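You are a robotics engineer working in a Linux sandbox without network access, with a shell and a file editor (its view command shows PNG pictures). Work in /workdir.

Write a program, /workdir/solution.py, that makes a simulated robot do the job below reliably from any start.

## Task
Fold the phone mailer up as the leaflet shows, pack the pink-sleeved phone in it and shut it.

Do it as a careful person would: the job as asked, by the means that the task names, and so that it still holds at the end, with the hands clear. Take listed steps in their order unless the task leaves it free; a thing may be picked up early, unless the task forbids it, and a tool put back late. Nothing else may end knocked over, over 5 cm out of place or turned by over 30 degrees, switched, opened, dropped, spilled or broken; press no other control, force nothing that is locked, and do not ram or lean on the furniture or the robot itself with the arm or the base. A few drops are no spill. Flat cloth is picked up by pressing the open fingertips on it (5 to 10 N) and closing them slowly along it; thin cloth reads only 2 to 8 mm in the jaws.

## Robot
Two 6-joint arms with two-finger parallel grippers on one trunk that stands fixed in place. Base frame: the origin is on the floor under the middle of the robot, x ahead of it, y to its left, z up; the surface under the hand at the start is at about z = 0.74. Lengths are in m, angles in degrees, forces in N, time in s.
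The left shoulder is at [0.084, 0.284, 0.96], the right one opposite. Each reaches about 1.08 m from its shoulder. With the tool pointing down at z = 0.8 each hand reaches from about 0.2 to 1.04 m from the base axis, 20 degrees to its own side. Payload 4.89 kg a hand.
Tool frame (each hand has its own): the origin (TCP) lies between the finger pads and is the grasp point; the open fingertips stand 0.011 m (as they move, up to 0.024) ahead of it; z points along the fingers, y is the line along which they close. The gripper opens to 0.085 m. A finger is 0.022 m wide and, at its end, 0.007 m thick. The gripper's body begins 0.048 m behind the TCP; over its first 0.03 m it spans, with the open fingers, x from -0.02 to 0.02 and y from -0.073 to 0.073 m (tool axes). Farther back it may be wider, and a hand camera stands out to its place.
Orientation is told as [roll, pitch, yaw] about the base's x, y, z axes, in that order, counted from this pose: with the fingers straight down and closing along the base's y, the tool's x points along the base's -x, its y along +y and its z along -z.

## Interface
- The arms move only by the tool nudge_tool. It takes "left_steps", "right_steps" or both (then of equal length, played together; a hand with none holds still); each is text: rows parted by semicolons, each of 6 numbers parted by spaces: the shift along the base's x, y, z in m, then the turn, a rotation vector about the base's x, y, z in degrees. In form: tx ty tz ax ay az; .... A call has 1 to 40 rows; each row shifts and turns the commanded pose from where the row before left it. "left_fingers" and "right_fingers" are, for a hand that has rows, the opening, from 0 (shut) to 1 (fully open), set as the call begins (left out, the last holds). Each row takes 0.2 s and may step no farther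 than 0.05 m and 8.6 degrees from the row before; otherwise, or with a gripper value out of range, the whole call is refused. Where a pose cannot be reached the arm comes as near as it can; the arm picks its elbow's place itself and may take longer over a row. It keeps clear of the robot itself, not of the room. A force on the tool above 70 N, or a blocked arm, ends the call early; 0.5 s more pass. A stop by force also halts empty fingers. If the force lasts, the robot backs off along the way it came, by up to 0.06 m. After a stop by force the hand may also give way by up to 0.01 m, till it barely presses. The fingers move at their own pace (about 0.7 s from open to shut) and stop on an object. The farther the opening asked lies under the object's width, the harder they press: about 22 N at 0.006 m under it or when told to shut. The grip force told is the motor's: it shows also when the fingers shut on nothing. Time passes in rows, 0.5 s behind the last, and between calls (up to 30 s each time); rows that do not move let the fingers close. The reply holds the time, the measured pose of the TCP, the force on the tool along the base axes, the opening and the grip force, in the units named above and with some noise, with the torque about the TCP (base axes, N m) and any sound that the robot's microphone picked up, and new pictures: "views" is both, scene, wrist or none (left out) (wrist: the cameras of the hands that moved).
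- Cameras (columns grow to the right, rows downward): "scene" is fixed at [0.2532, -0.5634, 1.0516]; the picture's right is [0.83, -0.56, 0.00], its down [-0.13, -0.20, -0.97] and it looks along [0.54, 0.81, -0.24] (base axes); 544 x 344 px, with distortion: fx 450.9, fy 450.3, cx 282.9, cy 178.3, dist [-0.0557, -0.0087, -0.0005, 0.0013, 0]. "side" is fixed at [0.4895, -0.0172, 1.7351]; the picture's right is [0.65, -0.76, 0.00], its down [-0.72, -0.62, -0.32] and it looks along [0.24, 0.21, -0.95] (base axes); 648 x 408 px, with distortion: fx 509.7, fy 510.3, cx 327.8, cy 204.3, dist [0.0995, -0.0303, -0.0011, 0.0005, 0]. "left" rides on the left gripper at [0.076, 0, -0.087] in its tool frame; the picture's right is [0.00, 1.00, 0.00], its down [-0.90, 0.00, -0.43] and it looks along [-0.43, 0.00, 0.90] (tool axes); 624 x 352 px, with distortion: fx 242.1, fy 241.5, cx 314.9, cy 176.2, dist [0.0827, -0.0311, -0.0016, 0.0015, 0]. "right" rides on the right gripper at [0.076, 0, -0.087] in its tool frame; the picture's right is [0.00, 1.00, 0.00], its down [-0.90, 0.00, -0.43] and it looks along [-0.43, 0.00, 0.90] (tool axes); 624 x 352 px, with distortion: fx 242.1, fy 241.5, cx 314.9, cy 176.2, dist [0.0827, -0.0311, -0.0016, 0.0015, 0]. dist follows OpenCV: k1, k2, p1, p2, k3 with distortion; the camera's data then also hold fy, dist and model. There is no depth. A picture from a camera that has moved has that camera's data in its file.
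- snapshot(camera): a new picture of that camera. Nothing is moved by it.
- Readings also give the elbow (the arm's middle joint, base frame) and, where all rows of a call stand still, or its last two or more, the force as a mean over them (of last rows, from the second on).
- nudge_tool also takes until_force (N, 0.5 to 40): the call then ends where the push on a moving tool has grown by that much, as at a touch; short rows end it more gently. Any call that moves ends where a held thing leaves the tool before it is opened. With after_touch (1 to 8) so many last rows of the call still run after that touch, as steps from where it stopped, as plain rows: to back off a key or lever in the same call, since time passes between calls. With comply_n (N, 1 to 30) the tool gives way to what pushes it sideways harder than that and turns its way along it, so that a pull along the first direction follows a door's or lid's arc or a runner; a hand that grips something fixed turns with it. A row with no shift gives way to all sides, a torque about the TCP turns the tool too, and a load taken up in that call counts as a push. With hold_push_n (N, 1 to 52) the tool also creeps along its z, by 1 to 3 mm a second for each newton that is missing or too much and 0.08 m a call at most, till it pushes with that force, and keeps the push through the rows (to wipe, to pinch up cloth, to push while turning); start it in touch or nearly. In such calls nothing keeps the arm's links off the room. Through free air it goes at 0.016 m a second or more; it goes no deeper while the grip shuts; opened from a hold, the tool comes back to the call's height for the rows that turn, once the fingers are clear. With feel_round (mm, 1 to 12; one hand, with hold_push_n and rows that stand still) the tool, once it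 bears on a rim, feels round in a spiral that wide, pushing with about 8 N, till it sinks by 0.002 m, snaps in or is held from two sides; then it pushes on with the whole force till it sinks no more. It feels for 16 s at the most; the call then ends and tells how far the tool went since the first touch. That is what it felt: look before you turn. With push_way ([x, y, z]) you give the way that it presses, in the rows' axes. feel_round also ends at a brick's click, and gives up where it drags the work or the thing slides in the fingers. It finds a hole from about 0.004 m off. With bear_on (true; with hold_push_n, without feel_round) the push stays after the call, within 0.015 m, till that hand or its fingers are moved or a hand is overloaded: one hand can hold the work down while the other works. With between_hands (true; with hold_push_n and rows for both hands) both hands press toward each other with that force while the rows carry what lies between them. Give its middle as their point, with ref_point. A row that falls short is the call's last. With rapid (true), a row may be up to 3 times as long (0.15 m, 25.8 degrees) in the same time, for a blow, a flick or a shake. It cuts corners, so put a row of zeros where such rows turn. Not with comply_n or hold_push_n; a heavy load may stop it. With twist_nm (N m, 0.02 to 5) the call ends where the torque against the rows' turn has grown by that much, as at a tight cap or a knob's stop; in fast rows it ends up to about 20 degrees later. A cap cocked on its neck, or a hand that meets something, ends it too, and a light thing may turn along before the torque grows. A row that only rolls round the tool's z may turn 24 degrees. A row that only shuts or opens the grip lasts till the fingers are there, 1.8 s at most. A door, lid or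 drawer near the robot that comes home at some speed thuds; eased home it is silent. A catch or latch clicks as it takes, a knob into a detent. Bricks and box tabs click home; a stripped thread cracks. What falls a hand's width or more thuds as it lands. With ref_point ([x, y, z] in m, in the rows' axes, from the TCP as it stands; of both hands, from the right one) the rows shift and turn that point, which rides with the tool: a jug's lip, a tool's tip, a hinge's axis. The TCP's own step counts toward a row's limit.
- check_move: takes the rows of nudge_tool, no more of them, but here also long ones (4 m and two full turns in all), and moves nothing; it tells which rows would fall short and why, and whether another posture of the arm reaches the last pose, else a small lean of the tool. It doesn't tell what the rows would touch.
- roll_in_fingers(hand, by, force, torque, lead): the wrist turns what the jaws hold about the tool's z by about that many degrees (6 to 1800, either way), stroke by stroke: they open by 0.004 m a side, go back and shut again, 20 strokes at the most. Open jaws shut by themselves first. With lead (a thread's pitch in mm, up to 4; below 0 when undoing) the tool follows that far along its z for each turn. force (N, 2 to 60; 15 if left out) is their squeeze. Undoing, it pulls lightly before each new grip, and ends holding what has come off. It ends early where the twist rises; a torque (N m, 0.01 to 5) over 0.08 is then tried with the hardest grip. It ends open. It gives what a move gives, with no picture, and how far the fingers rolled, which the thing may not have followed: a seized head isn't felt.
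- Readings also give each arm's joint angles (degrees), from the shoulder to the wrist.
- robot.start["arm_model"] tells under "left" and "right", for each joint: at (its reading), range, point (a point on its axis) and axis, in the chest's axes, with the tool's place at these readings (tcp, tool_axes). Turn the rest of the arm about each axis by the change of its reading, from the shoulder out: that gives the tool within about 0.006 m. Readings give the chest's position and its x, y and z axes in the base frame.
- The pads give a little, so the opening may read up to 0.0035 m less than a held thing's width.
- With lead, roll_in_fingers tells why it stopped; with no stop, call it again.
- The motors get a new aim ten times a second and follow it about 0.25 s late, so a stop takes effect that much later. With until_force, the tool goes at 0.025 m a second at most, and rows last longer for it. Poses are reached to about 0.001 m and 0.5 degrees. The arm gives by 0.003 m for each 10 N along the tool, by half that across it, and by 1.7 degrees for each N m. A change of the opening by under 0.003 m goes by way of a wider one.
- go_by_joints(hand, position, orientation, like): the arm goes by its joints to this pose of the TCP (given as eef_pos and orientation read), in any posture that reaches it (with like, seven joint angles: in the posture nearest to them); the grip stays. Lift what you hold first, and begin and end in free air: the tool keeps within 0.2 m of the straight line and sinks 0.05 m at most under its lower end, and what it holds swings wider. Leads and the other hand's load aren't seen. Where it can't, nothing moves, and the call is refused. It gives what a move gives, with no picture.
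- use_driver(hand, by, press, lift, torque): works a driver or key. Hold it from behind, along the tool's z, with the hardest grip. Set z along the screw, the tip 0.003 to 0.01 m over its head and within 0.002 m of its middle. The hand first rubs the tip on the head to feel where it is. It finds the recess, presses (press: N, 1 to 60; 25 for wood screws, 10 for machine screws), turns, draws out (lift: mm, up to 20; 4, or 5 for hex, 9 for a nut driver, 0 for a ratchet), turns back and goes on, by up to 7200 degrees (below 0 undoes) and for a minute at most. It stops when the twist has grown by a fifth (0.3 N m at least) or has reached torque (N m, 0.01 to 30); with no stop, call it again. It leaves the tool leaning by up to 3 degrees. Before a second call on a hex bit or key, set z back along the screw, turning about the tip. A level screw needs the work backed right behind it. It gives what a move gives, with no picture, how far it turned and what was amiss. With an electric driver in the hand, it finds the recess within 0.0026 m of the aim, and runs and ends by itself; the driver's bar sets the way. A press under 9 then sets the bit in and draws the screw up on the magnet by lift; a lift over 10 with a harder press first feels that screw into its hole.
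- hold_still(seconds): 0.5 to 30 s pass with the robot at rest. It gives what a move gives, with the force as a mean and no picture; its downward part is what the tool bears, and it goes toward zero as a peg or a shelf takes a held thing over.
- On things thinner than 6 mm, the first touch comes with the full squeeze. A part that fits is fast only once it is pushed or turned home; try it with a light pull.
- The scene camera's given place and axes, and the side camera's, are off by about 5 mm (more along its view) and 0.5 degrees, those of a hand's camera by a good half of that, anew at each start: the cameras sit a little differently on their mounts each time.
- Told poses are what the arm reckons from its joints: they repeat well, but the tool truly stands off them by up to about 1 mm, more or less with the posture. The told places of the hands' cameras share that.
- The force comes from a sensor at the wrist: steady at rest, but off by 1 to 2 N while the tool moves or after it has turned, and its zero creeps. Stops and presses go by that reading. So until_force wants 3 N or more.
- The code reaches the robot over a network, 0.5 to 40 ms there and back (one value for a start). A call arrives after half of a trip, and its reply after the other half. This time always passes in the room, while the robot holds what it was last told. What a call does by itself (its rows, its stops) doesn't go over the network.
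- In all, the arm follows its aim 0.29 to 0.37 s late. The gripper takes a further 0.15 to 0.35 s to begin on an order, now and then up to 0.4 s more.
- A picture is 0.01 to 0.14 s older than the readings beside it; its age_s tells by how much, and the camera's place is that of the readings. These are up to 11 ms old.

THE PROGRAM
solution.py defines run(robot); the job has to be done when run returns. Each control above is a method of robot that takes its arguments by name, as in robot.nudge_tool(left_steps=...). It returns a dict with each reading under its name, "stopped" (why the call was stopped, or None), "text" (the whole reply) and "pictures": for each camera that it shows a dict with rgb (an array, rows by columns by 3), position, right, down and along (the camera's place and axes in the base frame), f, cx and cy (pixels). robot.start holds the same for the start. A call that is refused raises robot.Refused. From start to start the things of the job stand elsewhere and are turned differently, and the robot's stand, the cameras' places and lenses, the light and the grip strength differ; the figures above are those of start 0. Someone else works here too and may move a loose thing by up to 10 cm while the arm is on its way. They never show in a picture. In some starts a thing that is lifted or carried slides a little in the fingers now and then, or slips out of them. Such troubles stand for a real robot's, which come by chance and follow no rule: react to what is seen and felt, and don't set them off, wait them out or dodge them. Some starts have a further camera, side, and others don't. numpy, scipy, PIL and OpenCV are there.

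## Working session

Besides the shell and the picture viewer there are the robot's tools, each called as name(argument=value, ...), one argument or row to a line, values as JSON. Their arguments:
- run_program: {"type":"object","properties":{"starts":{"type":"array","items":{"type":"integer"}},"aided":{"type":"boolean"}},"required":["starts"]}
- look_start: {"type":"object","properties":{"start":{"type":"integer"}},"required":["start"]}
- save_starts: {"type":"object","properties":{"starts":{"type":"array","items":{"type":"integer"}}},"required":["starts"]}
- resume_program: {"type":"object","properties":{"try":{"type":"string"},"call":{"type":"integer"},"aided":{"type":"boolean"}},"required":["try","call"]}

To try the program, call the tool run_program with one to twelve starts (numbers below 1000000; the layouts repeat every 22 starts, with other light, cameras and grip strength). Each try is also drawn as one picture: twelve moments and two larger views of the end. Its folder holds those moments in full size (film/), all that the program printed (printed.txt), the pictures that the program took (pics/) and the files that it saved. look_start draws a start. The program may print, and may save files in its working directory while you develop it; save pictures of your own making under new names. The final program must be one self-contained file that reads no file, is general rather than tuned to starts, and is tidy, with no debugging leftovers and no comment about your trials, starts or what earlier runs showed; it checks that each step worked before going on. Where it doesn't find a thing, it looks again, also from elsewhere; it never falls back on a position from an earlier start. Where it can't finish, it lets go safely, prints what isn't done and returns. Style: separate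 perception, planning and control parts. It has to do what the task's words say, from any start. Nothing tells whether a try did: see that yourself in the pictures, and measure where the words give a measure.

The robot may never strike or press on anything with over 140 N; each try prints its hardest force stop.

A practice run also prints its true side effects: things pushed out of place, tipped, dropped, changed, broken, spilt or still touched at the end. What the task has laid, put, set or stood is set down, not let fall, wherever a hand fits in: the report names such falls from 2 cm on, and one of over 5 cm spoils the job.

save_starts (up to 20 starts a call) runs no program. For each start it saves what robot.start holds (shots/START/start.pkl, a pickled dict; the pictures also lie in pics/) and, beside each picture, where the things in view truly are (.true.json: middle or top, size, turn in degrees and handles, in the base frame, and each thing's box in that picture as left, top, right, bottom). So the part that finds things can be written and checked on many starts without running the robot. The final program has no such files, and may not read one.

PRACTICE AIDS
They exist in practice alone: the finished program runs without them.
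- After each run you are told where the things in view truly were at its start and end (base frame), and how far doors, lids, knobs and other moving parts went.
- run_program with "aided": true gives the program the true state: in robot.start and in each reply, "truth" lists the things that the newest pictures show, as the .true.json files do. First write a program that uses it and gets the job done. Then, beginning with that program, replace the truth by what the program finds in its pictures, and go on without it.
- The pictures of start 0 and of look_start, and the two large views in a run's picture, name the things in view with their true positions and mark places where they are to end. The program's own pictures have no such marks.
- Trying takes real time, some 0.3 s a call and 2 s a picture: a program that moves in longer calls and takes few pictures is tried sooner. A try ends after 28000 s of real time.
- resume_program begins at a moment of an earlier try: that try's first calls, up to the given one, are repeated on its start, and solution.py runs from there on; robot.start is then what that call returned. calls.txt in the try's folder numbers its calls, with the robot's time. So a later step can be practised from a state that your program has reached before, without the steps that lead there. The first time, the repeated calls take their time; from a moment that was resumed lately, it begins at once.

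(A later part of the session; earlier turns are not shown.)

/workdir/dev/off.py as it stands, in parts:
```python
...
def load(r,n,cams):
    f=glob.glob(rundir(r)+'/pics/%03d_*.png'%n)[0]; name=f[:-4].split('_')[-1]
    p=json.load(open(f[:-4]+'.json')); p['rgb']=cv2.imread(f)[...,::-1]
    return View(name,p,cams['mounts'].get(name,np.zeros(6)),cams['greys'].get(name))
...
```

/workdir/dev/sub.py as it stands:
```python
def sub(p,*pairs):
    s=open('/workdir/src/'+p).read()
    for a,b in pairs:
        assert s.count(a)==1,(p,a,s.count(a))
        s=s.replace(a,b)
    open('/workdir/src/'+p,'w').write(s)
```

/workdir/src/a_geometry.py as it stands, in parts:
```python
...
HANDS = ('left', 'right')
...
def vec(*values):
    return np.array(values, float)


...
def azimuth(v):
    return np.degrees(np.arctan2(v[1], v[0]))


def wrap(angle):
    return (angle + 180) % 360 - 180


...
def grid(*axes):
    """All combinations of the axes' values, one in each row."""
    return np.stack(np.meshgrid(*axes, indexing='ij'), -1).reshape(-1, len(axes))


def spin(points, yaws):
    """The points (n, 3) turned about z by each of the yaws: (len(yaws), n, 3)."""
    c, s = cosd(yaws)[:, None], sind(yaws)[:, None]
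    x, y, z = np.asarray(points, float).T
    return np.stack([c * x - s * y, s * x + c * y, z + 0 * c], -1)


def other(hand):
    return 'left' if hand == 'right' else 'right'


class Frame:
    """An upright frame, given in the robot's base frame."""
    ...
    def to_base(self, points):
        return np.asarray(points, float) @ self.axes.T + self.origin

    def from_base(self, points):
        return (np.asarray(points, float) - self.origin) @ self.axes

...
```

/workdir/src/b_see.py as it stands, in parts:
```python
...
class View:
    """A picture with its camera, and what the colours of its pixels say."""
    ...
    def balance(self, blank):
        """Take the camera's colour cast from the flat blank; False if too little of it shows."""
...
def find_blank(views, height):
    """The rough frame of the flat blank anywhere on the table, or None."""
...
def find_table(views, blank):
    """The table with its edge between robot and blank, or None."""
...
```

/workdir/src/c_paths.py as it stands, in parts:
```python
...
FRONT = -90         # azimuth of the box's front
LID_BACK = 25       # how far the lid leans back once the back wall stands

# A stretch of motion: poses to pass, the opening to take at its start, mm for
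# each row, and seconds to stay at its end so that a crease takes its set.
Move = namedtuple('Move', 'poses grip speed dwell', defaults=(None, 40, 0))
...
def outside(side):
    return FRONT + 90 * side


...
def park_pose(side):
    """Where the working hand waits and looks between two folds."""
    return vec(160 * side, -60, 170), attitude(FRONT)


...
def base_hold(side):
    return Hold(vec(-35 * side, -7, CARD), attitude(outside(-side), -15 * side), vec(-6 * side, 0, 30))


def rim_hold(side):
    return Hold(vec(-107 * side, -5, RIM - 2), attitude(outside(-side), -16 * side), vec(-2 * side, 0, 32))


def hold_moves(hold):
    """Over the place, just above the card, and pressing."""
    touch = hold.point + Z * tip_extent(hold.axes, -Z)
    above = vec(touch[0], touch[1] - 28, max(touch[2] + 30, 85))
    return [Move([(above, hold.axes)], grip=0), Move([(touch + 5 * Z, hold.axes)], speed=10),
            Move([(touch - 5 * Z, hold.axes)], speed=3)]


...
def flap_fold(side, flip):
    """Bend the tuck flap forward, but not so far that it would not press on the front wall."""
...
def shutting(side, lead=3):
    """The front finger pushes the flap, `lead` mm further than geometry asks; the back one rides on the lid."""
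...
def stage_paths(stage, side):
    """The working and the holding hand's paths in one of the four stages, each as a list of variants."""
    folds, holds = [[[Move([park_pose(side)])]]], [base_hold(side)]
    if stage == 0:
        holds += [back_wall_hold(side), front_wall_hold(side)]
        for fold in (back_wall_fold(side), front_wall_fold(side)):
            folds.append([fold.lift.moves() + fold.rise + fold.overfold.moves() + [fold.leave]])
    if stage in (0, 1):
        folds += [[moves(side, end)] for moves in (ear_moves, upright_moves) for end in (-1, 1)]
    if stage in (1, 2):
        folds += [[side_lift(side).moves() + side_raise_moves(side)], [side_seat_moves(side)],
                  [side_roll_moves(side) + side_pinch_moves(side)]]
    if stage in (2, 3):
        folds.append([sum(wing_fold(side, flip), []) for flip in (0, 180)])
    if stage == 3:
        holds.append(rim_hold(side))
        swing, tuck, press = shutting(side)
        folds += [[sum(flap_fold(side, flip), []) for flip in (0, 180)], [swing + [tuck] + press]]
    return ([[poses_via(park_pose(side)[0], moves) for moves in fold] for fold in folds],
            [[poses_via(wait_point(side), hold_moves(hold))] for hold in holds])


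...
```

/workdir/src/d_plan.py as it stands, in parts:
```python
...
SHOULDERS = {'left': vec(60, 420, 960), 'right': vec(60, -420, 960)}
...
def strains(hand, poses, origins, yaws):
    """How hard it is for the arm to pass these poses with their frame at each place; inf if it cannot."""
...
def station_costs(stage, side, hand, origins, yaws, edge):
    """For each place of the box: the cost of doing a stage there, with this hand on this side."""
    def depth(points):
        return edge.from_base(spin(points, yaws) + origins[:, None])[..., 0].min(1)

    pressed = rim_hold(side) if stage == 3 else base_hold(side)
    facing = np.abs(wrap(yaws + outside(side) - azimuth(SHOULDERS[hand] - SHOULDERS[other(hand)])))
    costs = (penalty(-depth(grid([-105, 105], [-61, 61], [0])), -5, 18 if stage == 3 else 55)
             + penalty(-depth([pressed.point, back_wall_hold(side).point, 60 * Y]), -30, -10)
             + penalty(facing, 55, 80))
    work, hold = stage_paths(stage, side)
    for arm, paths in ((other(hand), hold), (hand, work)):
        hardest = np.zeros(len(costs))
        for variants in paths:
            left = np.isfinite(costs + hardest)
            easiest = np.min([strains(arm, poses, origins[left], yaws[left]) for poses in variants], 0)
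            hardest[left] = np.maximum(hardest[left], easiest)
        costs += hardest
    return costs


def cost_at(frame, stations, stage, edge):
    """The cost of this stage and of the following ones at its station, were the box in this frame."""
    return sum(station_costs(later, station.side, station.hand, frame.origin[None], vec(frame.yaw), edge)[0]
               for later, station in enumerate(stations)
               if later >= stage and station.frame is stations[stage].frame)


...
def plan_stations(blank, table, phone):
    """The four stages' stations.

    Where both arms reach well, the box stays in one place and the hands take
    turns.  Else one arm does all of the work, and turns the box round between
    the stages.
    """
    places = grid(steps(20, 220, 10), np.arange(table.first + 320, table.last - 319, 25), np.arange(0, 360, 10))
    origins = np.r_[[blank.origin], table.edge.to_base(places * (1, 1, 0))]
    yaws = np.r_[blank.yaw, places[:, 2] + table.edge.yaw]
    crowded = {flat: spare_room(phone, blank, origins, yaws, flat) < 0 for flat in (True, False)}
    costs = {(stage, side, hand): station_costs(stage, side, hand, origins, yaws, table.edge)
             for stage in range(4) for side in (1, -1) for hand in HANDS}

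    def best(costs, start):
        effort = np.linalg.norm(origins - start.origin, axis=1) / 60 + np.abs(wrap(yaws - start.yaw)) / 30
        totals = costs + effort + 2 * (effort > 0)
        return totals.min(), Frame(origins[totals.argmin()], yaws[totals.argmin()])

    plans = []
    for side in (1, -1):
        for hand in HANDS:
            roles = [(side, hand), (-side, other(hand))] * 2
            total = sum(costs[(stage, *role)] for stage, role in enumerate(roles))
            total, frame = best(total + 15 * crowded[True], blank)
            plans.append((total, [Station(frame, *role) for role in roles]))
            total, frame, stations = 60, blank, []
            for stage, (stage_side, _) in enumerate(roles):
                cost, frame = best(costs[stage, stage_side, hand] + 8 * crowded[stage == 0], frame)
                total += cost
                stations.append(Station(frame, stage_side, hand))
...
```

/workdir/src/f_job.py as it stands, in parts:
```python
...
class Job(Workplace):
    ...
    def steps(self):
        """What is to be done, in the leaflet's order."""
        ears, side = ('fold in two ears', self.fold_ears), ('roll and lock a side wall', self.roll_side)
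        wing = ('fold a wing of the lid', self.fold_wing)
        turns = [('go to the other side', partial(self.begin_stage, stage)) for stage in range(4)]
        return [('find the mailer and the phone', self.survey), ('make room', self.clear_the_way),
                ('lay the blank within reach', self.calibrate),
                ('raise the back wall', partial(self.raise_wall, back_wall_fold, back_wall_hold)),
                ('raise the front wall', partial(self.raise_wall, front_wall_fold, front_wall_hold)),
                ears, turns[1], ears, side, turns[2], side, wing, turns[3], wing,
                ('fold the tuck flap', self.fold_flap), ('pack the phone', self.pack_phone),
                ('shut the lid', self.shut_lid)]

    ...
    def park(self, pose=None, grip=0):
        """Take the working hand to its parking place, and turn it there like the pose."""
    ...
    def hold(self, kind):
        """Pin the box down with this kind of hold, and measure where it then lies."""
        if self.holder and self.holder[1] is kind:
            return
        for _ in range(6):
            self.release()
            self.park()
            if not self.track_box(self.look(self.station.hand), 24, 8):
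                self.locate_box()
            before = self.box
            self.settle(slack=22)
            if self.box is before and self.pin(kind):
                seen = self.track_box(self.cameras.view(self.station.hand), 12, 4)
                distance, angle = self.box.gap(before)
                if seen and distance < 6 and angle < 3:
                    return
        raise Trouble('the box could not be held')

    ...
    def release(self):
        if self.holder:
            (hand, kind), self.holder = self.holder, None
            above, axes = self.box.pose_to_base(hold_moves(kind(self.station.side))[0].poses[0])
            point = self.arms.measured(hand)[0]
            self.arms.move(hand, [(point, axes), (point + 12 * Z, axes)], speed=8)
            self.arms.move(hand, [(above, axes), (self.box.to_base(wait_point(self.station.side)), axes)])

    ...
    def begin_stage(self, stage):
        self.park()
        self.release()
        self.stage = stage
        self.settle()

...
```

```bash
cd /workdir && cat > dev/tplan.py <<'E'
# tplan.py N.. : stations and their costs; min cost of each stage for the mode-2 hand
exec(open('/workdir/dev/off.py').read())
for s in map(int,sys.argv[1:]):
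    st=pickle.load(open(f'shots/{s}/start.pkl','rb'))
    T={t['name']:t for f in glob.glob(f'shots/{s}/pics/*.true.json') for t in json.load(open(f))['things']}
    p=T['pink-sleeved phone']; P=Frame((*vec(*p['centre'][:2])*1000,740),p['yaw']+90)
    V=[View(n,st['pictures'][n],np.zeros(6)) for n in('left','right','scene')]
    b=find_blank(V,740); [v.balance(b) for v in V]; tb=find_table(V,b)
    print(s,'span',tb.first,tb.last,'edge',*['%s %.0f'%(h[0],-tb.edge.from_base(SHOULDERS[h])[0]) for h in HANDS],'yaw %.1f'%tb.edge.yaw,end=' ')
    try: S=plan_stations(b,tb,P)
    except Trouble as e:
        print(e); places=grid(steps(20,220,10),np.arange(tb.first+320,tb.last-319,25),np.arange(0,360,10))
        o=tb.edge.to_base(places*(1,1,0)); y=places[:,2]+tb.edge.yaw
        for h in HANDS: print(h,[[round(min(999,station_costs(k,sd,h,o,y,tb.edge).min())) for k in range(4)] for sd in(1,-1)])
        continue
    d=lambda f:'(%.0f %.0f %.0f)'%(*tb.edge.from_base(f.origin)[:2],wrap(f.yaw-tb.edge.yaw))
    print(*['%s%+d %s c%.0f'%(x.hand[0],x.side,d(x.frame),cost_at(x.frame,S,i,tb.edge)) for i,x in enumerate(S) if i==0 or x.frame is not S[0].frame])
E
python3 dev/tplan.py 11 55 77 99 6 8 4 21; grep -a plan runs/044_start33/printed.txt; ls runs/047_start55/pics | head -30 | tr '\n' ' '
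```

```text
11 span -580.0 740.0 edge l 864 r 270 yaw -45.0 r-1 (90 90 170) c8 r+1 (110 215 -30) c3 r-1 (100 215 170) c3 r+1 (110 240 -50) c14
55 span -650.0 570.0 edge l 899 r 298 yaw -45.7 there is no place on the table where both arms can work
left [[999, 19, 999, 999], [999, 19, 999, 999]]
right [[19, 18, 21, 999], [28, 29, 15, 999]]
77 span -620.0 580.0 edge l 873 r 279 yaw -45.0 r-1 (80 100 170) c12 r+1 (100 200 -30) c6 r-1 (100 200 170) c4 r+1 (110 250 -50) c22
99 span -350.0 570.0 edge l 868 r 279 yaw -44.5 r-1 (80 70 170) c12 r+1 (100 195 -30) c5 r-1 (100 195 170) c3 r+1 (110 245 -50) c17
6 span -260.0 710.0 edge l 822 r 227 yaw -45.1 r-1 (110 185 170) c1 r+1 (110 210 -50) c1 r-1 (120 260 160) c0 r+1 (120 360 -50) c0
8 span -270.0 630.0 edge l 820 r 230 yaw -44.6 r-1 (110 100 170) c1 r+1 (120 150 -40) c0 r-1 (120 175 160) c0 r+1 (130 275 -50) c0
4 span -550.0 680.0 edge l 230 r 823 yaw 44.9 l-1 (120 -105 -130) c0 l+1 (120 -55 30) c0 l-1 (100 -55 -110) c0 l+1 (140 -55 10) c0
21 span -490.0 570.0 edge l 815 r 222 yaw -44.9 r+1 (120 -70 -60) c0 r-1 (130 -145 150) c1 r+1 (100 -145 -70) c0 r-1 (140 -170 170) c0
plan r-1 (558.6 -438.4 125.0) r+1 (636.4 -374.8 285.0) r-1 (654.1 -357.1 125.0) r+1 (661.2 -364.2 265.0)
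000_left.json 000_left.png 000_right.json 000_right.png 000_scene.json 000_scene.png 000_side.json 000_side.png 001_left.json 001_left.png 002_right.json 002_right.png 003_scene.json 003_scene.png 008_right.json 008_right.png 011_right.json 011_right.png 012_side.json 012_side.png 
```

```bash
cd /workdir && cat > tmp/t55.py <<'E'
exec(open('/workdir/dev/off.py').read())
st=pickle.load(open('shots/55/start.pkl','rb'))
V=[View(n,st['pictures'][n],np.zeros(6)) for n in('left','right','scene')]
b=find_blank(V,740); [v.balance(b) for v in V]; tb=find_table(V,b); edge=tb.edge
print('shoulders',[edge.from_base(SHOULDERS[h])[:2] for h in HANDS])
places=grid(steps(20,220,10),np.arange(-100,500,25),np.arange(0,360,10))
o=edge.to_base(places*(1,1,0)); y=places[:,2]+edge.yaw
def depth(points): return edge.from_base(spin(points,y)+o[:,None])[...,0].min(1)
for side in(1,-1):
    work,hold=stage_paths(3,side)
    W=np.array([np.min([strains('right',p,o,y) for p in v],0) for v in work]); H=np.array([strains('left',v[0],o,y) for v in hold])
    facing=np.abs(wrap(y+outside(side)-azimuth(SHOULDERS['right']-SHOULDERS['left'])))
    dr=depth([rim_hold(side).point]); dc=depth(grid([-105,105],[-61,61],[0])); db=depth([base_hold(side).point])
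    ok=(dr>10)&(facing<80)&(places[:,1]<252)
    for name,c in(('base hold',H[0]),('rim hold',H[1]),('rim+work',H[1]+W.max(0)),('base+work',H[0]+W.max(0))):
        for lim in(18,40):
            cc=np.where(ok&(dc>-lim),c,np.inf); i=cc.argmin(); print(side,name,lim,'%.0f'%cc[i],places[i],'dr %.0f dc %.0f fac %.0f'%(dr[i],dc[i],facing[i]))
E
python3 tmp/t55.py
```

```text
shoulders [array([-899.4,  322.1]), array([-297.7, -264.1])]
1 base hold 18 inf [  20. -100.    0.] dr -87 dc -85 fac 44
1 base hold 40 19 [ 70. 225. 300.] dr 12 dc -35 fac 16
1 rim hold 18 0 [110.  50. 330.] dr 15 dc -11 fac 14
1 rim hold 40 0 [ 90. 100. 310.] dr 17 dc -24 fac 6
1 rim+work 18 0 [100. 200. 310.] dr 27 dc -14 fac 6
1 rim+work 40 0 [ 90. 200. 310.] dr 17 dc -24 fac 6
1 base+work 18 inf [  20. -100.    0.] dr -87 dc -85 fac 44
1 base+work 40 19 [ 70. 250. 300.] dr 12 dc -35 fac 16
-1 base hold 18 inf [  20. -100.    0.] dr 127 dc -85 fac 136
-1 base hold 40 inf [  20. -100.    0.] dr 127 dc -85 fac 136
-1 rim hold 18 0 [110.  50. 160.] dr 11 dc -10 fac 24
-1 rim hold 40 0 [110.  50. 160.] dr 11 dc -10 fac 24
-1 rim+work 18 0 [110.  50. 160.] dr 11 dc -10 fac 24
-1 rim+work 40 0 [110.  50. 160.] dr 11 dc -10 fac 24
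-1 base+work 18 inf [  20. -100.    0.] dr 127 dc -85 fac 136
-1 base+work 40 inf [  20. -100.    0.] dr 127 dc -85 fac 136
```

```bash
cd /workdir && python3 - <<'E'
exec(open('dev/sub.py').read())
sub('c_paths.py',
('''in one of the four stages, each as a list of variants."""
    folds, holds = [[[Move([park_pose(side)])]]], [base_hold(side)]''','''in one of the stages, each as a list of variants."""
    folds, holds = [[[Move([park_pose(side)])]]], [main_hold(stage)(side)]'''),
('''        holds.append(rim_hold(side))
        swing, tuck, press = shutting(side)
        folds += [[sum(flap_fold(side, flip), []) for flip in (0, 180)], [swing + [tuck] + press]]''',
'''        folds.append([sum(flap_fold(side, flip), []) for flip in (0, 180)])
    if stage == PACKING:
        swing, tuck, press = shutting(side)
        folds.append([swing + [tuck] + press])'''),
('''def hold_moves(hold):''','''def main_hold(stage):
    return rim_hold if stage == PACKING else base_hold


def hold_moves(hold):'''),
('''LID_BACK = 25       # how far the lid leans back once the back wall stands
''','''LID_BACK = 25       # how far the lid leans back once the back wall stands
PACKING = 4         # the last stage; the folds before it take four, on alternate sides of the box
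'''))
sub('d_plan.py',
("    pressed = rim_hold(side) if stage == 3 else base_hold(side)\n","    pressed = main_hold(stage)(side)\n"),
("18 if stage == 3 else 55","18 if stage == PACKING else 55"),
('''    """The four stages' stations.''','''    """The stages' stations.'''),
("for stage in range(4) for side in (1, -1)","for stage in range(PACKING + 1) for side in (1, -1)"),
("roles = [(side, hand), (-side, other(hand))] * 2","roles = [(side, hand), (-side, other(hand))] * 2 + [(-side, other(hand))]"))
sub('f_job.py',
('''        self.park()
        self.release()
        for _ in range(3):
            goal = Frame(self.box''','''        self.begin_stage(PACKING)
        for _ in range(3):
            goal = Frame(self.box'''),
("for stage in range(4)]","for stage in range(PACKING)]"))
E
cat > tmp/t55.py <<'E'
exec(open('/workdir/dev/off.py').read())
st=pickle.load(open('shots/55/start.pkl','rb'))
V=[View(n,st['pictures'][n],np.zeros(6)) for n in('left','right','scene')]
b=find_blank(V,740); [v.balance(b) for v in V]; tb=find_table(V,b)
for sh in(0,10,20,30):
    edge=Frame(tb.edge.to_base(sh*X),tb.edge.yaw)
    places=grid(steps(20,220,10),np.arange(tb.first+320,tb.last-319,25),np.arange(0,360,10))
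    o=edge.to_base(places*(1,1,0)); y=places[:,2]+edge.yaw; out=[]
    for k in range(5):
        for sd in(1,-1):
            c=station_costs(k,sd,'right',o,y,edge); i=c.argmin(); out.append('%d%+d:%.0f(%.0f %.0f %.0f)'%(k,sd,c[i],*places[i]))
    print(899+sh,*out)
E
python3 tmp/t55.py; python3 dev/tplan.py 55 11 6 4 21 0 5
```

```text
899 0+1:19(80 195 330) 0-1:28(60 95 170) 1+1:18(80 195 330) 1-1:29(70 145 160) 2+1:21(80 195 320) 2-1:15(80 195 170) 3+1:21(80 195 320) 3-1:11(80 145 180) 4+1:0(130 170 330) 4-1:0(130 145 160)
909 0+1:26(70 195 330) 0-1:37(60 70 170) 1+1:24(80 195 330) 1-1:38(60 95 170) 2+1:28(70 195 320) 2-1:20(70 170 180) 3+1:28(70 195 320) 3-1:16(70 145 180) 4+1:0(140 245 350) 4-1:2(130 120 170)
919 0+1:34(70 170 330) 0-1:50(60 70 170) 1+1:32(70 195 330) 1-1:51(60 70 170) 2+1:39(60 245 310) 2-1:28(60 170 180) 3+1:39(60 245 310) 3-1:24(60 145 180) 4+1:1(130 245 340) 4-1:7(130 120 170)
929 0+1:45(70 170 330) 0-1:inf(20 -330 0) 1+1:44(70 170 330) 1-1:inf(20 -330 0) 2+1:inf(20 -330 0) 2-1:37(60 195 170) 3+1:inf(20 -330 0) 3-1:34(60 145 180) 4+1:4(130 245 350) 4-1:15(130 120 170)
55 span -650.0 570.0 edge l 899 r 298 yaw -45.7 r-1 (70 70 170) c28 r+1 (80 195 -30) c18 r-1 (80 195 170) c15 r+1 (80 195 -40) c21 r+1 (130 195 -30) c0
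11 span -580.0 740.0 edge l 864 r 270 yaw -45.0 r-1 (90 90 170) c8 r+1 (110 215 -30) c3 r-1 (100 215 170) c3 r+1 (100 215 -40) c5 r+1 (130 215 -40) c0
6 span -260.0 710.0 edge l 822 r 227 yaw -45.1 r-1 (110 185 170) c1 r+1 (110 210 -50) c1 r-1 (120 260 160) c0 r+1 (120 285 -50) c0 r+1 (150 335 -50) c0
4 span -550.0 680.0 edge l 230 r 823 yaw 44.9 l-1 (120 -105 -130) c0 l+1 (120 -55 30) c0 l-1 (100 -55 -110) c0 l+1 (110 -55 0) c0 l+1 (140 -55 0) c0
21 span -490.0 570.0 edge l 815 r 222 yaw -44.9 r+1 (120 -70 -60) c0 r-1 (130 -145 150) c1 r+1 (100 -145 -70) c0 r-1 (110 -145 -180) c0 r-1 (140 -170 -180) c0
0 span -600.0 640.0 edge l 506 r 502 yaw -0.3 l-1 (90 -5 -90) c0
5 span -650.0 620.0 edge l 555 r 555 yaw 0.0 l-1 (60 -105 -90) c6
```

```bash
cd /workdir; ls; ls src dev; wc -l src/*.py
```

```text
build.sh
dbg.sh
dev
mk.sh
pics
runs
shots
solution.py
src
start0
tmp
dev:
cases.py
diag.py
dry.py
e1.py
e2.py
e3.py
e4.py
e5.py
e6.py
e7.py
fake.py
lg.sh
lib.py
off.py
ops.py
ops_v1.py
reach.py
rect.py
search.py
show.py
shutview.py
sub.py
tile.py
tplan.py
tsee.py

src:
a_geometry.py
b_see.py
c_paths.py
d_plan.py
e_control.py
f_job.py
z_dbg.py
  137 src/a_geometry.py
  276 src/b_see.py
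  419 src/c_paths.py
  271 src/d_plan.py
  141 src/e_control.py
  533 src/f_job.py
  164 src/z_dbg.py
 1941 total
```

```bash
cd /workdir; cat src/f_job.py
```

```text
# ============================================================================
# Control: the job
# ============================================================================

class Workplace:
    """Keeps track of the mailer and the phone, and puts them where they are needed."""

    def __init__(self, robot):
        self.arms, self.cameras = Arms(robot), Cameras(robot)
        middle = np.mean([self.arms.pose(hand)[0] for hand in HANDS], 0)
        self.box = Frame((*middle[:2], TABLE_HEIGHT), 0)
        self.views = self.phone = self.table = self.stations = None
        self.stage, self.flat, self.rolled, self.resting = 0, True, [], set()

    @property
    def station(self):
        return self.stations[self.stage]

    def hands(self):
        """Both hands, the working one first."""
        if self.stations:
            return self.station.hand, other(self.station.hand)
        return sorted(HANDS, key=lambda hand: np.linalg.norm(SHOULDERS[hand] - self.box.origin))

    def travel(self, hand, pose, grip=None, speed=40):
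        """Go to a pose of the base frame through free air."""
        way = [] if self.flat else way_round(self.box, self.arms.pose(hand)[0], pose[0])
        self.arms.move(hand, [(point, pose[1]) for point in way] + [pose], grip, speed)
        self.resting.discard(hand)

    def rest(self, hand):
        """Draw the hand back toward its shoulder, out of the other one's way."""
        if hand not in self.resting:
            self.travel(hand, lookout_pose(hand, self.box.origin, 400))
            self.resting.add(hand)

    def look_from(self, hand, pose):
        self.rest(other(hand))
        self.travel(hand, pose, grip=MAX_OPENING)
        return self.look(hand)

    def look(self, hand):
        self.arms.steady(hand)
        return self.cameras.view(hand)

    def seek(self, find, views, what):
        """What `find` makes of the views; till it succeeds, the hands add views from other places."""
        lookouts = [(hand, lookout_pose(hand, self.box.origin, distance, turn))
                    for hand in self.hands() for distance in (480, 680) for turn in (0, -55, -110, 55, 110)]
        lookouts = [(hand, pose) for hand, pose in lookouts if strain(hand, [pose]) < 10]
        while (found := find(views)) is None:
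            if not lookouts:
                raise Trouble(f'{what} was not found')
            views.append(self.look_from(*lookouts.pop(0)))
        return found

    def survey(self):
        height = self.box.origin[2]
        self.views = [self.cameras.view(name) for name in (*HANDS, 'scene')]
        self.box = self.seek(lambda views: find_blank(views, height), self.views, 'the mailer')
        self.cameras.balance(self.views, self.box)
        self.table = self.seek(lambda views: find_table(views, self.box), self.views, "the table's edge")
        self.locate_box()
        self.locate_phone(self.views)
        self.stations = plan_stations(self.box, self.table, self.phone)

    def track_box(self, view, distance, angle):
        """Update the box's frame from the view; False if the box is not near where it was."""
        edges = blank_edges() if self.flat else tray_edges(self.rolled)
        frame, (agreeing,) = fit_edges([view], edges, search_edges(view, edges, self.box, distance, angle))
        if agreeing < (25 if self.flat else 12):
            return False
        self.box = frame
        if self.flat:
            self.cameras.balance([view], frame)
        return True

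    def locate_box(self, hand=None):
        """Find the box from high above, also if it has been moved."""
        def find(views):
            if self.track_box(views[-1], 40, 16) or self.track_box(views[-1], 128, 44):
                return self.box
            if self.flat and (blank := find_blank(views, self.box.origin[2])):
                self.box = blank
                return self.box if self.track_box(views[-1], 24, 8) else None
            return None

        hand = hand or self.hands()[0]
        pose = overlook_pose(hand, self.box.to_base(55 * Y))
        front = self.box.pose_to_base(inside_view())
        if not self.flat and strain(hand, [front]) < 20:
            pose = front
        self.seek(find, [self.look_from(hand, pose)], 'the mailer')

    def locate_phone(self, views):
        """Find the phone roughly in the views, then exactly from above."""
        height = self.box.origin[2]

        def find(views):
            sightings = list(filter(None, (find_phone(view, height) for view in views if view not in used)))
            used.extend(views)
            for sighting in sorted(sightings, key=lambda sighting: not sighting.whole):
                if found := self.look_at_phone(sighting.frame.origin):
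                    return found
            return None

        used = []
        self.phone = self.seek(find, views, 'the phone')

    def look_at_phone(self, near):
        """The phone's frame, if a hand sees all of it around this point."""
        for back in (70, 20, 150):
            hand = min(HANDS, key=lambda hand: np.linalg.norm(SHOULDERS[hand] - near) + 150 * (hand in self.resting))
            pose, height = overlook_pose(hand, near, back), self.box.origin[2]
            if not self.flat and (np.abs(self.box.from_base(near)[:2]) < (100, 56)).all():
                hand, pose, height = self.station.hand, self.box.pose_to_base(inside_view()), height + CARD
            sighting = find_phone(self.look_from(hand, pose), height)
            if sighting is None:
                return None
            if sighting.whole and np.linalg.norm(sighting.frame.origin - near) < 60:
                return sighting.frame
            near = sighting.frame.origin
        return None

    def is_packed(self, phone):
        corners = phone.to_base(grid([-0.5, 0.5], [-0.5, 0.5], [0]) * (PHONE_LENGTH, PHONE_WIDTH, 0))
        return (np.abs(self.box.from_base(corners)[:, :2]) < (86, 50)).all()

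    def clear_the_way(self):
        """Park the phone elsewhere if it lies where the mailer has to go, or is awkward to reach."""
        def find(views):
            table = find_table(views, self.box)
            return table and plan_parking(self.phone, table, self.box, self.stations)

        if in_the_way(self.phone, self.box, self.stations):
            self.bring_phone(self.seek(find, self.views, 'a free place for the phone'))
        elif not easy_to_pack(self.phone, self.stations) and (place := find(self.views)):
            self.bring_phone(place)

    def bring_phone(self, goal, above=80 * Z):
        """Set the phone down at the goal, coming from this point above it."""
        for _ in range(5):
            self.phone = self.look_at_phone(self.phone.origin)
            if self.phone is None:
                self.locate_phone([self.cameras.view('scene')])
            transfer = plan_transfer(self.phone, goal, sorted(HANDS, key=lambda hand: hand in self.resting))
            if transfer is None:
                raise Trouble('the phone is out of reach')
            if self.transfer_phone(*transfer, above):
                self.phone = goal
                return
        raise Trouble('the phone could not be carried')

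    def transfer_phone(self, hand, take, put, above):
        """False if the fingers missed the phone or lost it."""
        def holding():
            return abs(self.arms.opening(hand) - PHONE_WIDTH) < 5

        arms = self.arms
        self.rest(other(hand))
        self.travel(hand, raised(take, 80 * Z), grip=MAX_OPENING)
        arms.move(hand, [raised(take, 24 * Z)])
        if not arms.move(hand, [take], speed=4, until_force=7):
            arms.move(hand, [take] * 5, grip=PHONE_WIDTH - 7)
        if holding():
            arms.move(hand, [raised(take, 80 * Z)], speed=20)
        if holding():
            self.travel(hand, raised(put, above), speed=25)
        carried = holding()
        if carried:
            arms.move(hand, [raised(put, 12 * Z)], speed=12)
            carried = holding()
        if carried:
            arms.move(hand, [raised(put, -5 * Z)], speed=1.5, until_force=3.5)
        arms.move(hand, [arms.pose(hand)] * 4, grip=max(PHONE_WIDTH + 10, arms.opening(hand)))
        arms.move(hand, [raised(arms.pose(hand), 20 * Z), raised(arms.pose(hand), above)], speed=20)
        return carried

    def settle(self, slack=5):
        """Bring the box to the stage's station, unless the arms can work nearly as well where it lies."""
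        def cost(frame):
            return cost_at(frame, self.stations, self.stage, self.table.edge)

        best = cost(self.station.frame) if self.flat else np.inf
        for stroke in range(24):
            if cost(self.box) < best + (4 + stroke if stroke else slack):
                return
            goal = Frame((*self.station.frame.origin[:2], self.box.origin[2]), self.station.frame.yaw)
            self.locate_box(self.drag(goal) if self.flat else self.carry(goal))
        raise Trouble('the mailer could not be brought within reach')

    def drag(self, goal):
        hand, poses, end = plan_drag(self.box, goal, self.table.edge, self.hands())
        self.rest(other(hand))
        self.travel(hand, raised(poses[0], 70 * Z), grip=MAX_OPENING)
        self.arms.touch_down(hand, self.box.origin[2] + CARD, 11)
        level = self.arms.pose(hand)[0][2]
        self.arms.move(hand, [(vec(*point[:2], level), axes) for point, axes in poses[1:]], speed=12)
        self.arms.shift(hand, 12 * Z, speed=6)
        self.arms.shift(hand, 60 * Z)
        self.box = end
        return hand

    def carry(self, goal):
        hand, poses, end = plan_carry(self.box, goal, self.hands())
        self.rest(other(hand))
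        self.travel(hand, raised(poses[0], 90 * Z), grip=40)
        self.arms.move(hand, [poses[0]], speed=15)
        self.arms.move(hand, [poses[0]] * 4, grip=0)
        if self.arms.opening(hand) > 1.5:
            self.arms.move(hand, [raised(pose, 16 * Z) for pose in poses], speed=12)
            self.arms.move(hand, [poses[-1]], speed=4)
            self.box = end
        self.arms.move(hand, [self.arms.pose(hand)] * 3, grip=30)
        self.arms.shift(hand, 90 * Z, speed=20)
        return hand

    def calibrate(self):
        """Feel the table's height, and learn from the flat blank how the working hands' cameras sit."""
        roles = {station.hand: station.side for station in self.stations[::-1]}
        for _ in range(3):
            self.settle()
            views, heights = [], []
            for hand, side in roles.items():
                views += [self.look_from(hand, pose) for pose in map(self.box.pose_to_base, survey_poses(side))
                          if strain(hand, [pose]) < 20]
                self.travel(hand, self.box.pose_to_base((vec(40 * side, 0, 60), attitude(FRONT))), grip=0)
                heights.append(self.arms.touch_down(hand, self.box.origin[2] + CARD, 5) - CARD)
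                self.arms.shift(hand, 80 * Z)
            self.cameras.balance(views, self.box)
            frame = Frame((*self.box.origin[:2], np.mean(heights)), self.box.yaw)
            frame, agreeing = fit_edges(views, blank_edges(), search_edges(views[0], blank_edges(), frame, 16, 4), True)
            if min(agreeing) > 30:
                self.box = frame
                self.cameras.mounts.update({view.name: view.mount for view in views})
                return
            self.locate_box()
        raise Trouble("the blank's edges could not be measured")


class Job(Workplace):
    """The folds, each with a check, while the other hand pins the box down."""

    def __init__(self, robot):
        super().__init__(robot)
        self.holder = None

    def steps(self):
        """What is to be done, in the leaflet's order."""
        ears, side = ('fold in two ears', self.fold_ears), ('roll and lock a side wall', self.roll_side)
        wing = ('fold a wing of the lid', self.fold_wing)
        turns = [('go to the other side', partial(self.begin_stage, stage)) for stage in range(PACKING)]
        return [('find the mailer and the phone', self.survey), ('make room', self.clear_the_way),
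                ('lay the blank within reach', self.calibrate),
                ('raise the back wall', partial(self.raise_wall, back_wall_fold, back_wall_hold)),
                ('raise the front wall', partial(self.raise_wall, front_wall_fold, front_wall_hold)),
                ears, turns[1], ears, side, turns[2], side, wing, turns[3], wing,
                ('fold the tuck flap', self.fold_flap), ('pack the phone', self.pack_phone),
                ('shut the lid', self.shut_lid)]

    # ---- the working hand

    def work(self, *moves):
        for move in moves:
            self.arms.move(self.station.hand, list(map(self.box.pose_to_base, move.poses)), move.grip, move.speed)
            if move.dwell:
                self.arms.wait(move.dwell)

    def felt(self):
        """The force on the working hand, in the box's axes."""
        return self.arms.force(self.station.hand) @ self.box.axes

    def park(self, pose=None, grip=0):
        """Take the working hand to its parking place, and turn it there like the pose."""
        hand = self.station.hand
        point, axes = self.box.pose_to_base(park_pose(self.station.side))
        if hand in self.resting or self.holder is None:
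            self.travel(hand, (point, axes), grip)
        present = self.arms.pose(hand)[1]
        self.arms.move(hand, [(point, present), (point, axes if pose is None else self.box.axes @ pose[1])], grip)

    def perform(self, moves):
        """Work through moves that begin afresh from the parking place."""
        self.park(moves[0].poses[0], moves[0].grip)
        self.work(*moves)

    def easiest(self, fold):
        """The variant of a fold in the fingers that the working arm reaches better."""
        side, hand = self.station.side, self.station.hand
        return min((fold(side, flip) for flip in (0, 180)), key=lambda variant: strain(
            hand, poses_via(park_pose(side)[0], sum(variant, [])), self.box))

    # ---- the holding hand

    def hold(self, kind):
        """Pin the box down with this kind of hold, and measure where it then lies."""
        if self.holder and self.holder[1] is kind:
            return
        for _ in range(6):
            self.release()
            self.park()
            if not self.track_box(self.look(self.station.hand), 24, 8):
                self.locate_box()
            before = self.box
            self.settle(slack=22)
            if self.box is before and self.pin(kind):
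                seen = self.track_box(self.cameras.view(self.station.hand), 12, 4)
                distance, angle = self.box.gap(before)
                if seen and distance < 6 and angle < 3:
                    return
        raise Trouble('the box could not be held')

    def pin(self, kind):
        """False if the holding finger does not bear where the box should be."""
        arms, hand, hold = self.arms, other(self.station.hand), kind(self.station.side)
        above, near, down = (self.box.pose_to_base(move.poses[0]) for move in hold_moves(hold))
        self.travel(hand, (self.box.to_base(wait_point(self.station.side)), above[1]), grip=0)
        arms.steady(hand)
        self.holder = hand, kind
        arms.move(hand, [above])
        arms.move(hand, [near], speed=10)
        zero = arms.force(hand)
        arms.move(hand, [down], speed=3)
        arms.press(hand, self.box.axes @ hold.force, zero)
        return abs(arms.measured(hand)[0][2] - (down[0][2] + 3)) < 3.5 and (arms.force(hand) - zero)[2] > 20

    def release(self):
        if self.holder:
            (hand, kind), self.holder = self.holder, None
            above, axes = self.box.pose_to_base(hold_moves(kind(self.station.side))[0].poses[0])
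            point = self.arms.measured(hand)[0]
            self.arms.move(hand, [(point, axes), (point + 12 * Z, axes)], speed=8)
            self.arms.move(hand, [(above, axes), (self.box.to_base(wait_point(self.station.side)), axes)])

    # ---- the steps

    def begin_stage(self, stage):
        self.park()
        self.release()
        self.stage = stage
        self.settle()

    def lift_edge(self, lift):
        """Lift a panel by its edge, far enough that it stays a little raised."""
        for force in lift.force * vec(1, 1.15, 1.3):
            self.perform([lift.approach()])
            zero, squeeze = self.felt(), 0.3 * force
            for _ in range(5):
                self.work(Move([lift.pose(0, squeeze)], speed=5))
                missing = force - (self.felt() - zero) @ lift.normal
                if abs(missing) < 1.5:
                    break
                squeeze += np.clip(0.42 * missing, -3, 3)
            self.work(lift.lift(squeeze))
            loaded = self.felt()
            self.work(lift.leave())
            if np.linalg.norm(self.felt() - loaded) > 2.5:
                return
        raise Trouble('the finger kept losing the edge')

    def overfold(self, overfold):
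        """Press the wall till it truly is at the overfold's angle; False if no wall is felt."""
        hand, angle, zero = self.station.hand, overfold.top + 6, self.felt()
        self.work(overfold.sweep(overfold.start, angle))
        for _ in range(4):
            missing = overfold.top - overfold.wall_angle(self.box.pose_from_base(self.arms.measured(hand)))
            if missing < 1.5 or angle > overfold.top + 24:
                break
            self.work(Move([overfold.pose(angle + min(5, 0.7 * missing)), overfold.pose(angle + min(10, 1.4 * missing))]))
            angle += min(10, 1.4 * missing)
        pressed = np.linalg.norm(self.felt() - zero) > 5
        if pressed:
            self.arms.wait(25)
        self.work(overfold.sweep(angle, 75))
        return pressed

    def raise_wall(self, kind, hold):
        self.hold(hold)
        self.flat = False
        fold = kind(self.station.side)
        for _ in range(3):
            self.lift_edge(fold.lift)
            zero = self.felt()
            self.work(*fold.rise)
            if np.linalg.norm(self.felt() - zero) > 14:
                raise Trouble('the wall jams instead of rising')
            raised_up = self.overfold(fold.overfold)
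            self.work(fold.leave)
            if raised_up:
                return
        raise Trouble('the wall did not rise')

    def fold_ears(self):
        """Sweep both ears of the side in, till each can be felt standing where the side wall will cover it."""
        self.hold(base_hold)
        ends = [-1, 1]
        for _ in range(3):
            for end in ends:
                self.perform(ear_moves(self.station.side, end))
            ends = [end for end in (1, -1) if not self.press_ear(end)]
            if not ends:
                return
        raise Trouble('an ear did not stay folded')

    def press_ear(self, end):
        approach, press, leave = upright_moves(self.station.side, end)
        self.perform([approach])
        zero = self.felt()
        self.work(press)
        felt = (self.felt() - zero)[2] > 2.5
        self.work(leave)
        return felt

    def roll_side(self):
        self.hold(base_hold)
        side = self.station.side
        self.lift_edge(side_lift(side))
        self.work(*side_raise_moves(side))
        clicks = self.arms.clicks
        upright = False
        for _ in range(3):
            self.perform([Move([astride_side(side, 115, 90, 0, 35)], grip=35)] if upright else side_roll_moves(side))
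            self.pinch_side()
            upright = self.seat_side()
            if upright and self.arms.clicks >= clicks + 2:
                self.rolled.append(side)
                return
        raise Trouble("the side wall's tabs did not click into their slots")

    def pinch_side(self):
        """Pinch the side wall together; where its tabs drag on the base, lift them a little."""
        moves = side_pinch_moves(self.station.side)
        self.work(*moves)
        pose = moves[-1].poses[-1]
        for _ in range(3):
            if self.arms.opening(self.station.hand) > 11:
                pose = raised(pose, 2.5 * Z)
                self.work(Move([pose] * 3, grip=0))
        self.work(Move([pose] * 3, grip=13), Move([pose] * 3, grip=24), Move([raised(pose, 80 * Z)]))

    def seat_side(self):
        """Press on the side wall; False if its top is not felt."""
        over, near, down, leave = side_seat_moves(self.station.side)
        self.perform([over, near])
        zero = self.felt()
        self.work(down)
        felt = (self.felt() - zero)[2] > 5
        self.work(leave)
        return felt

    def fold_in_fingers(self, fold):
        self.hold(base_hold)
        for _ in range(3):
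            take, rest = self.easiest(fold)
            self.perform(take)
            if 1.5 < self.arms.opening(self.station.hand) < 5:
                return self.work(*rest)
            self.work(Move(take[-1].poses, grip=take[0].grip), Move(take[0].poses[::-1]))
        raise Trouble('the fingers did not get hold of the panel')

    def fold_wing(self):
        self.fold_in_fingers(wing_fold)

    def fold_flap(self):
        self.fold_in_fingers(flap_fold)

    def pack_phone(self):
        self.begin_stage(PACKING)
        for _ in range(3):
            goal = Frame(self.box.to_base(vec(0, -3, CARD)), self.box.yaw)
            self.bring_phone(goal, self.box.axes @ vec(0, -25, 80))
            if (phone := self.look_at_phone(goal.origin)) and self.is_packed(phone):
                return
        raise Trouble('the phone does not lie in the box')

    def shut_lid(self):
        side = self.station.side
        for _ in range(3):
            self.hold(rim_hold)
            self.perform(shutting(side).swing)
            self.tuck_flap()
            self.work(*shutting(side).press)
            self.park()
            self.release()
            self.rest(other(self.station.hand))
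            self.arms.wait(5)
            view = self.look(self.station.hand)
            if self.track_box(view, 24, 8) and looks_shut(view, self.box, side):
                return
        raise Trouble('the lid does not stay shut')

    def tuck_flap(self):
        """Lower the flap inside of the front wall; where it lands on the wall, bend it further."""
        zero = self.felt()
        for lead in (3, 7, 11):
            tuck = shutting(self.station.side, lead).tuck
            self.work(tuck)
            if (self.felt() - zero)[2] < 10:
                return
            self.work(tuck._replace(poses=tuck.poses[::-1]))
        raise Trouble('the flap does not go into the box')

    def let_go(self):
        """Leave everything lying, with both hands clear."""
        first, second = self.hands()
        for action in (partial(self.withdraw, first), partial(self.rest, first), self.release,
                       partial(self.withdraw, second), partial(self.rest, second)):
            with suppress(Trouble, self.arms.robot.Refused):
                action()

    def withdraw(self, hand):
        """Set down or let go of what the hand holds, and raise it above the lid."""
        arms = self.arms
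        if arms.opening(hand) > arms.grip[hand] + 1.5:
            if arms.opening(hand) > PHONE_WIDTH - 5:
                arms.shift(hand, -TRAVEL_HEIGHT * Z, speed=5, until_force=4)
            arms.move(hand, [arms.measured(hand)] * 4, grip=min(arms.opening(hand) + 12, MAX_OPENING))
        height = arms.pose(hand)[0][2] - self.box.origin[2]
        if height < TRAVEL_HEIGHT - 5:
            arms.shift(hand, (TRAVEL_HEIGHT - height) * Z, speed=15)


def run(robot):
    job = Job(robot)
    todo = job.steps()
    try:
        while todo:
            todo[0][1]()
            todo.pop(0)
        print('The phone is packed and the mailer is shut.')
    except (Trouble, robot.Refused) as trouble:
        print(f'Stopped: {trouble}. Not done: {"; ".join(name for name, _ in todo)}.')
    job.let_go()
```

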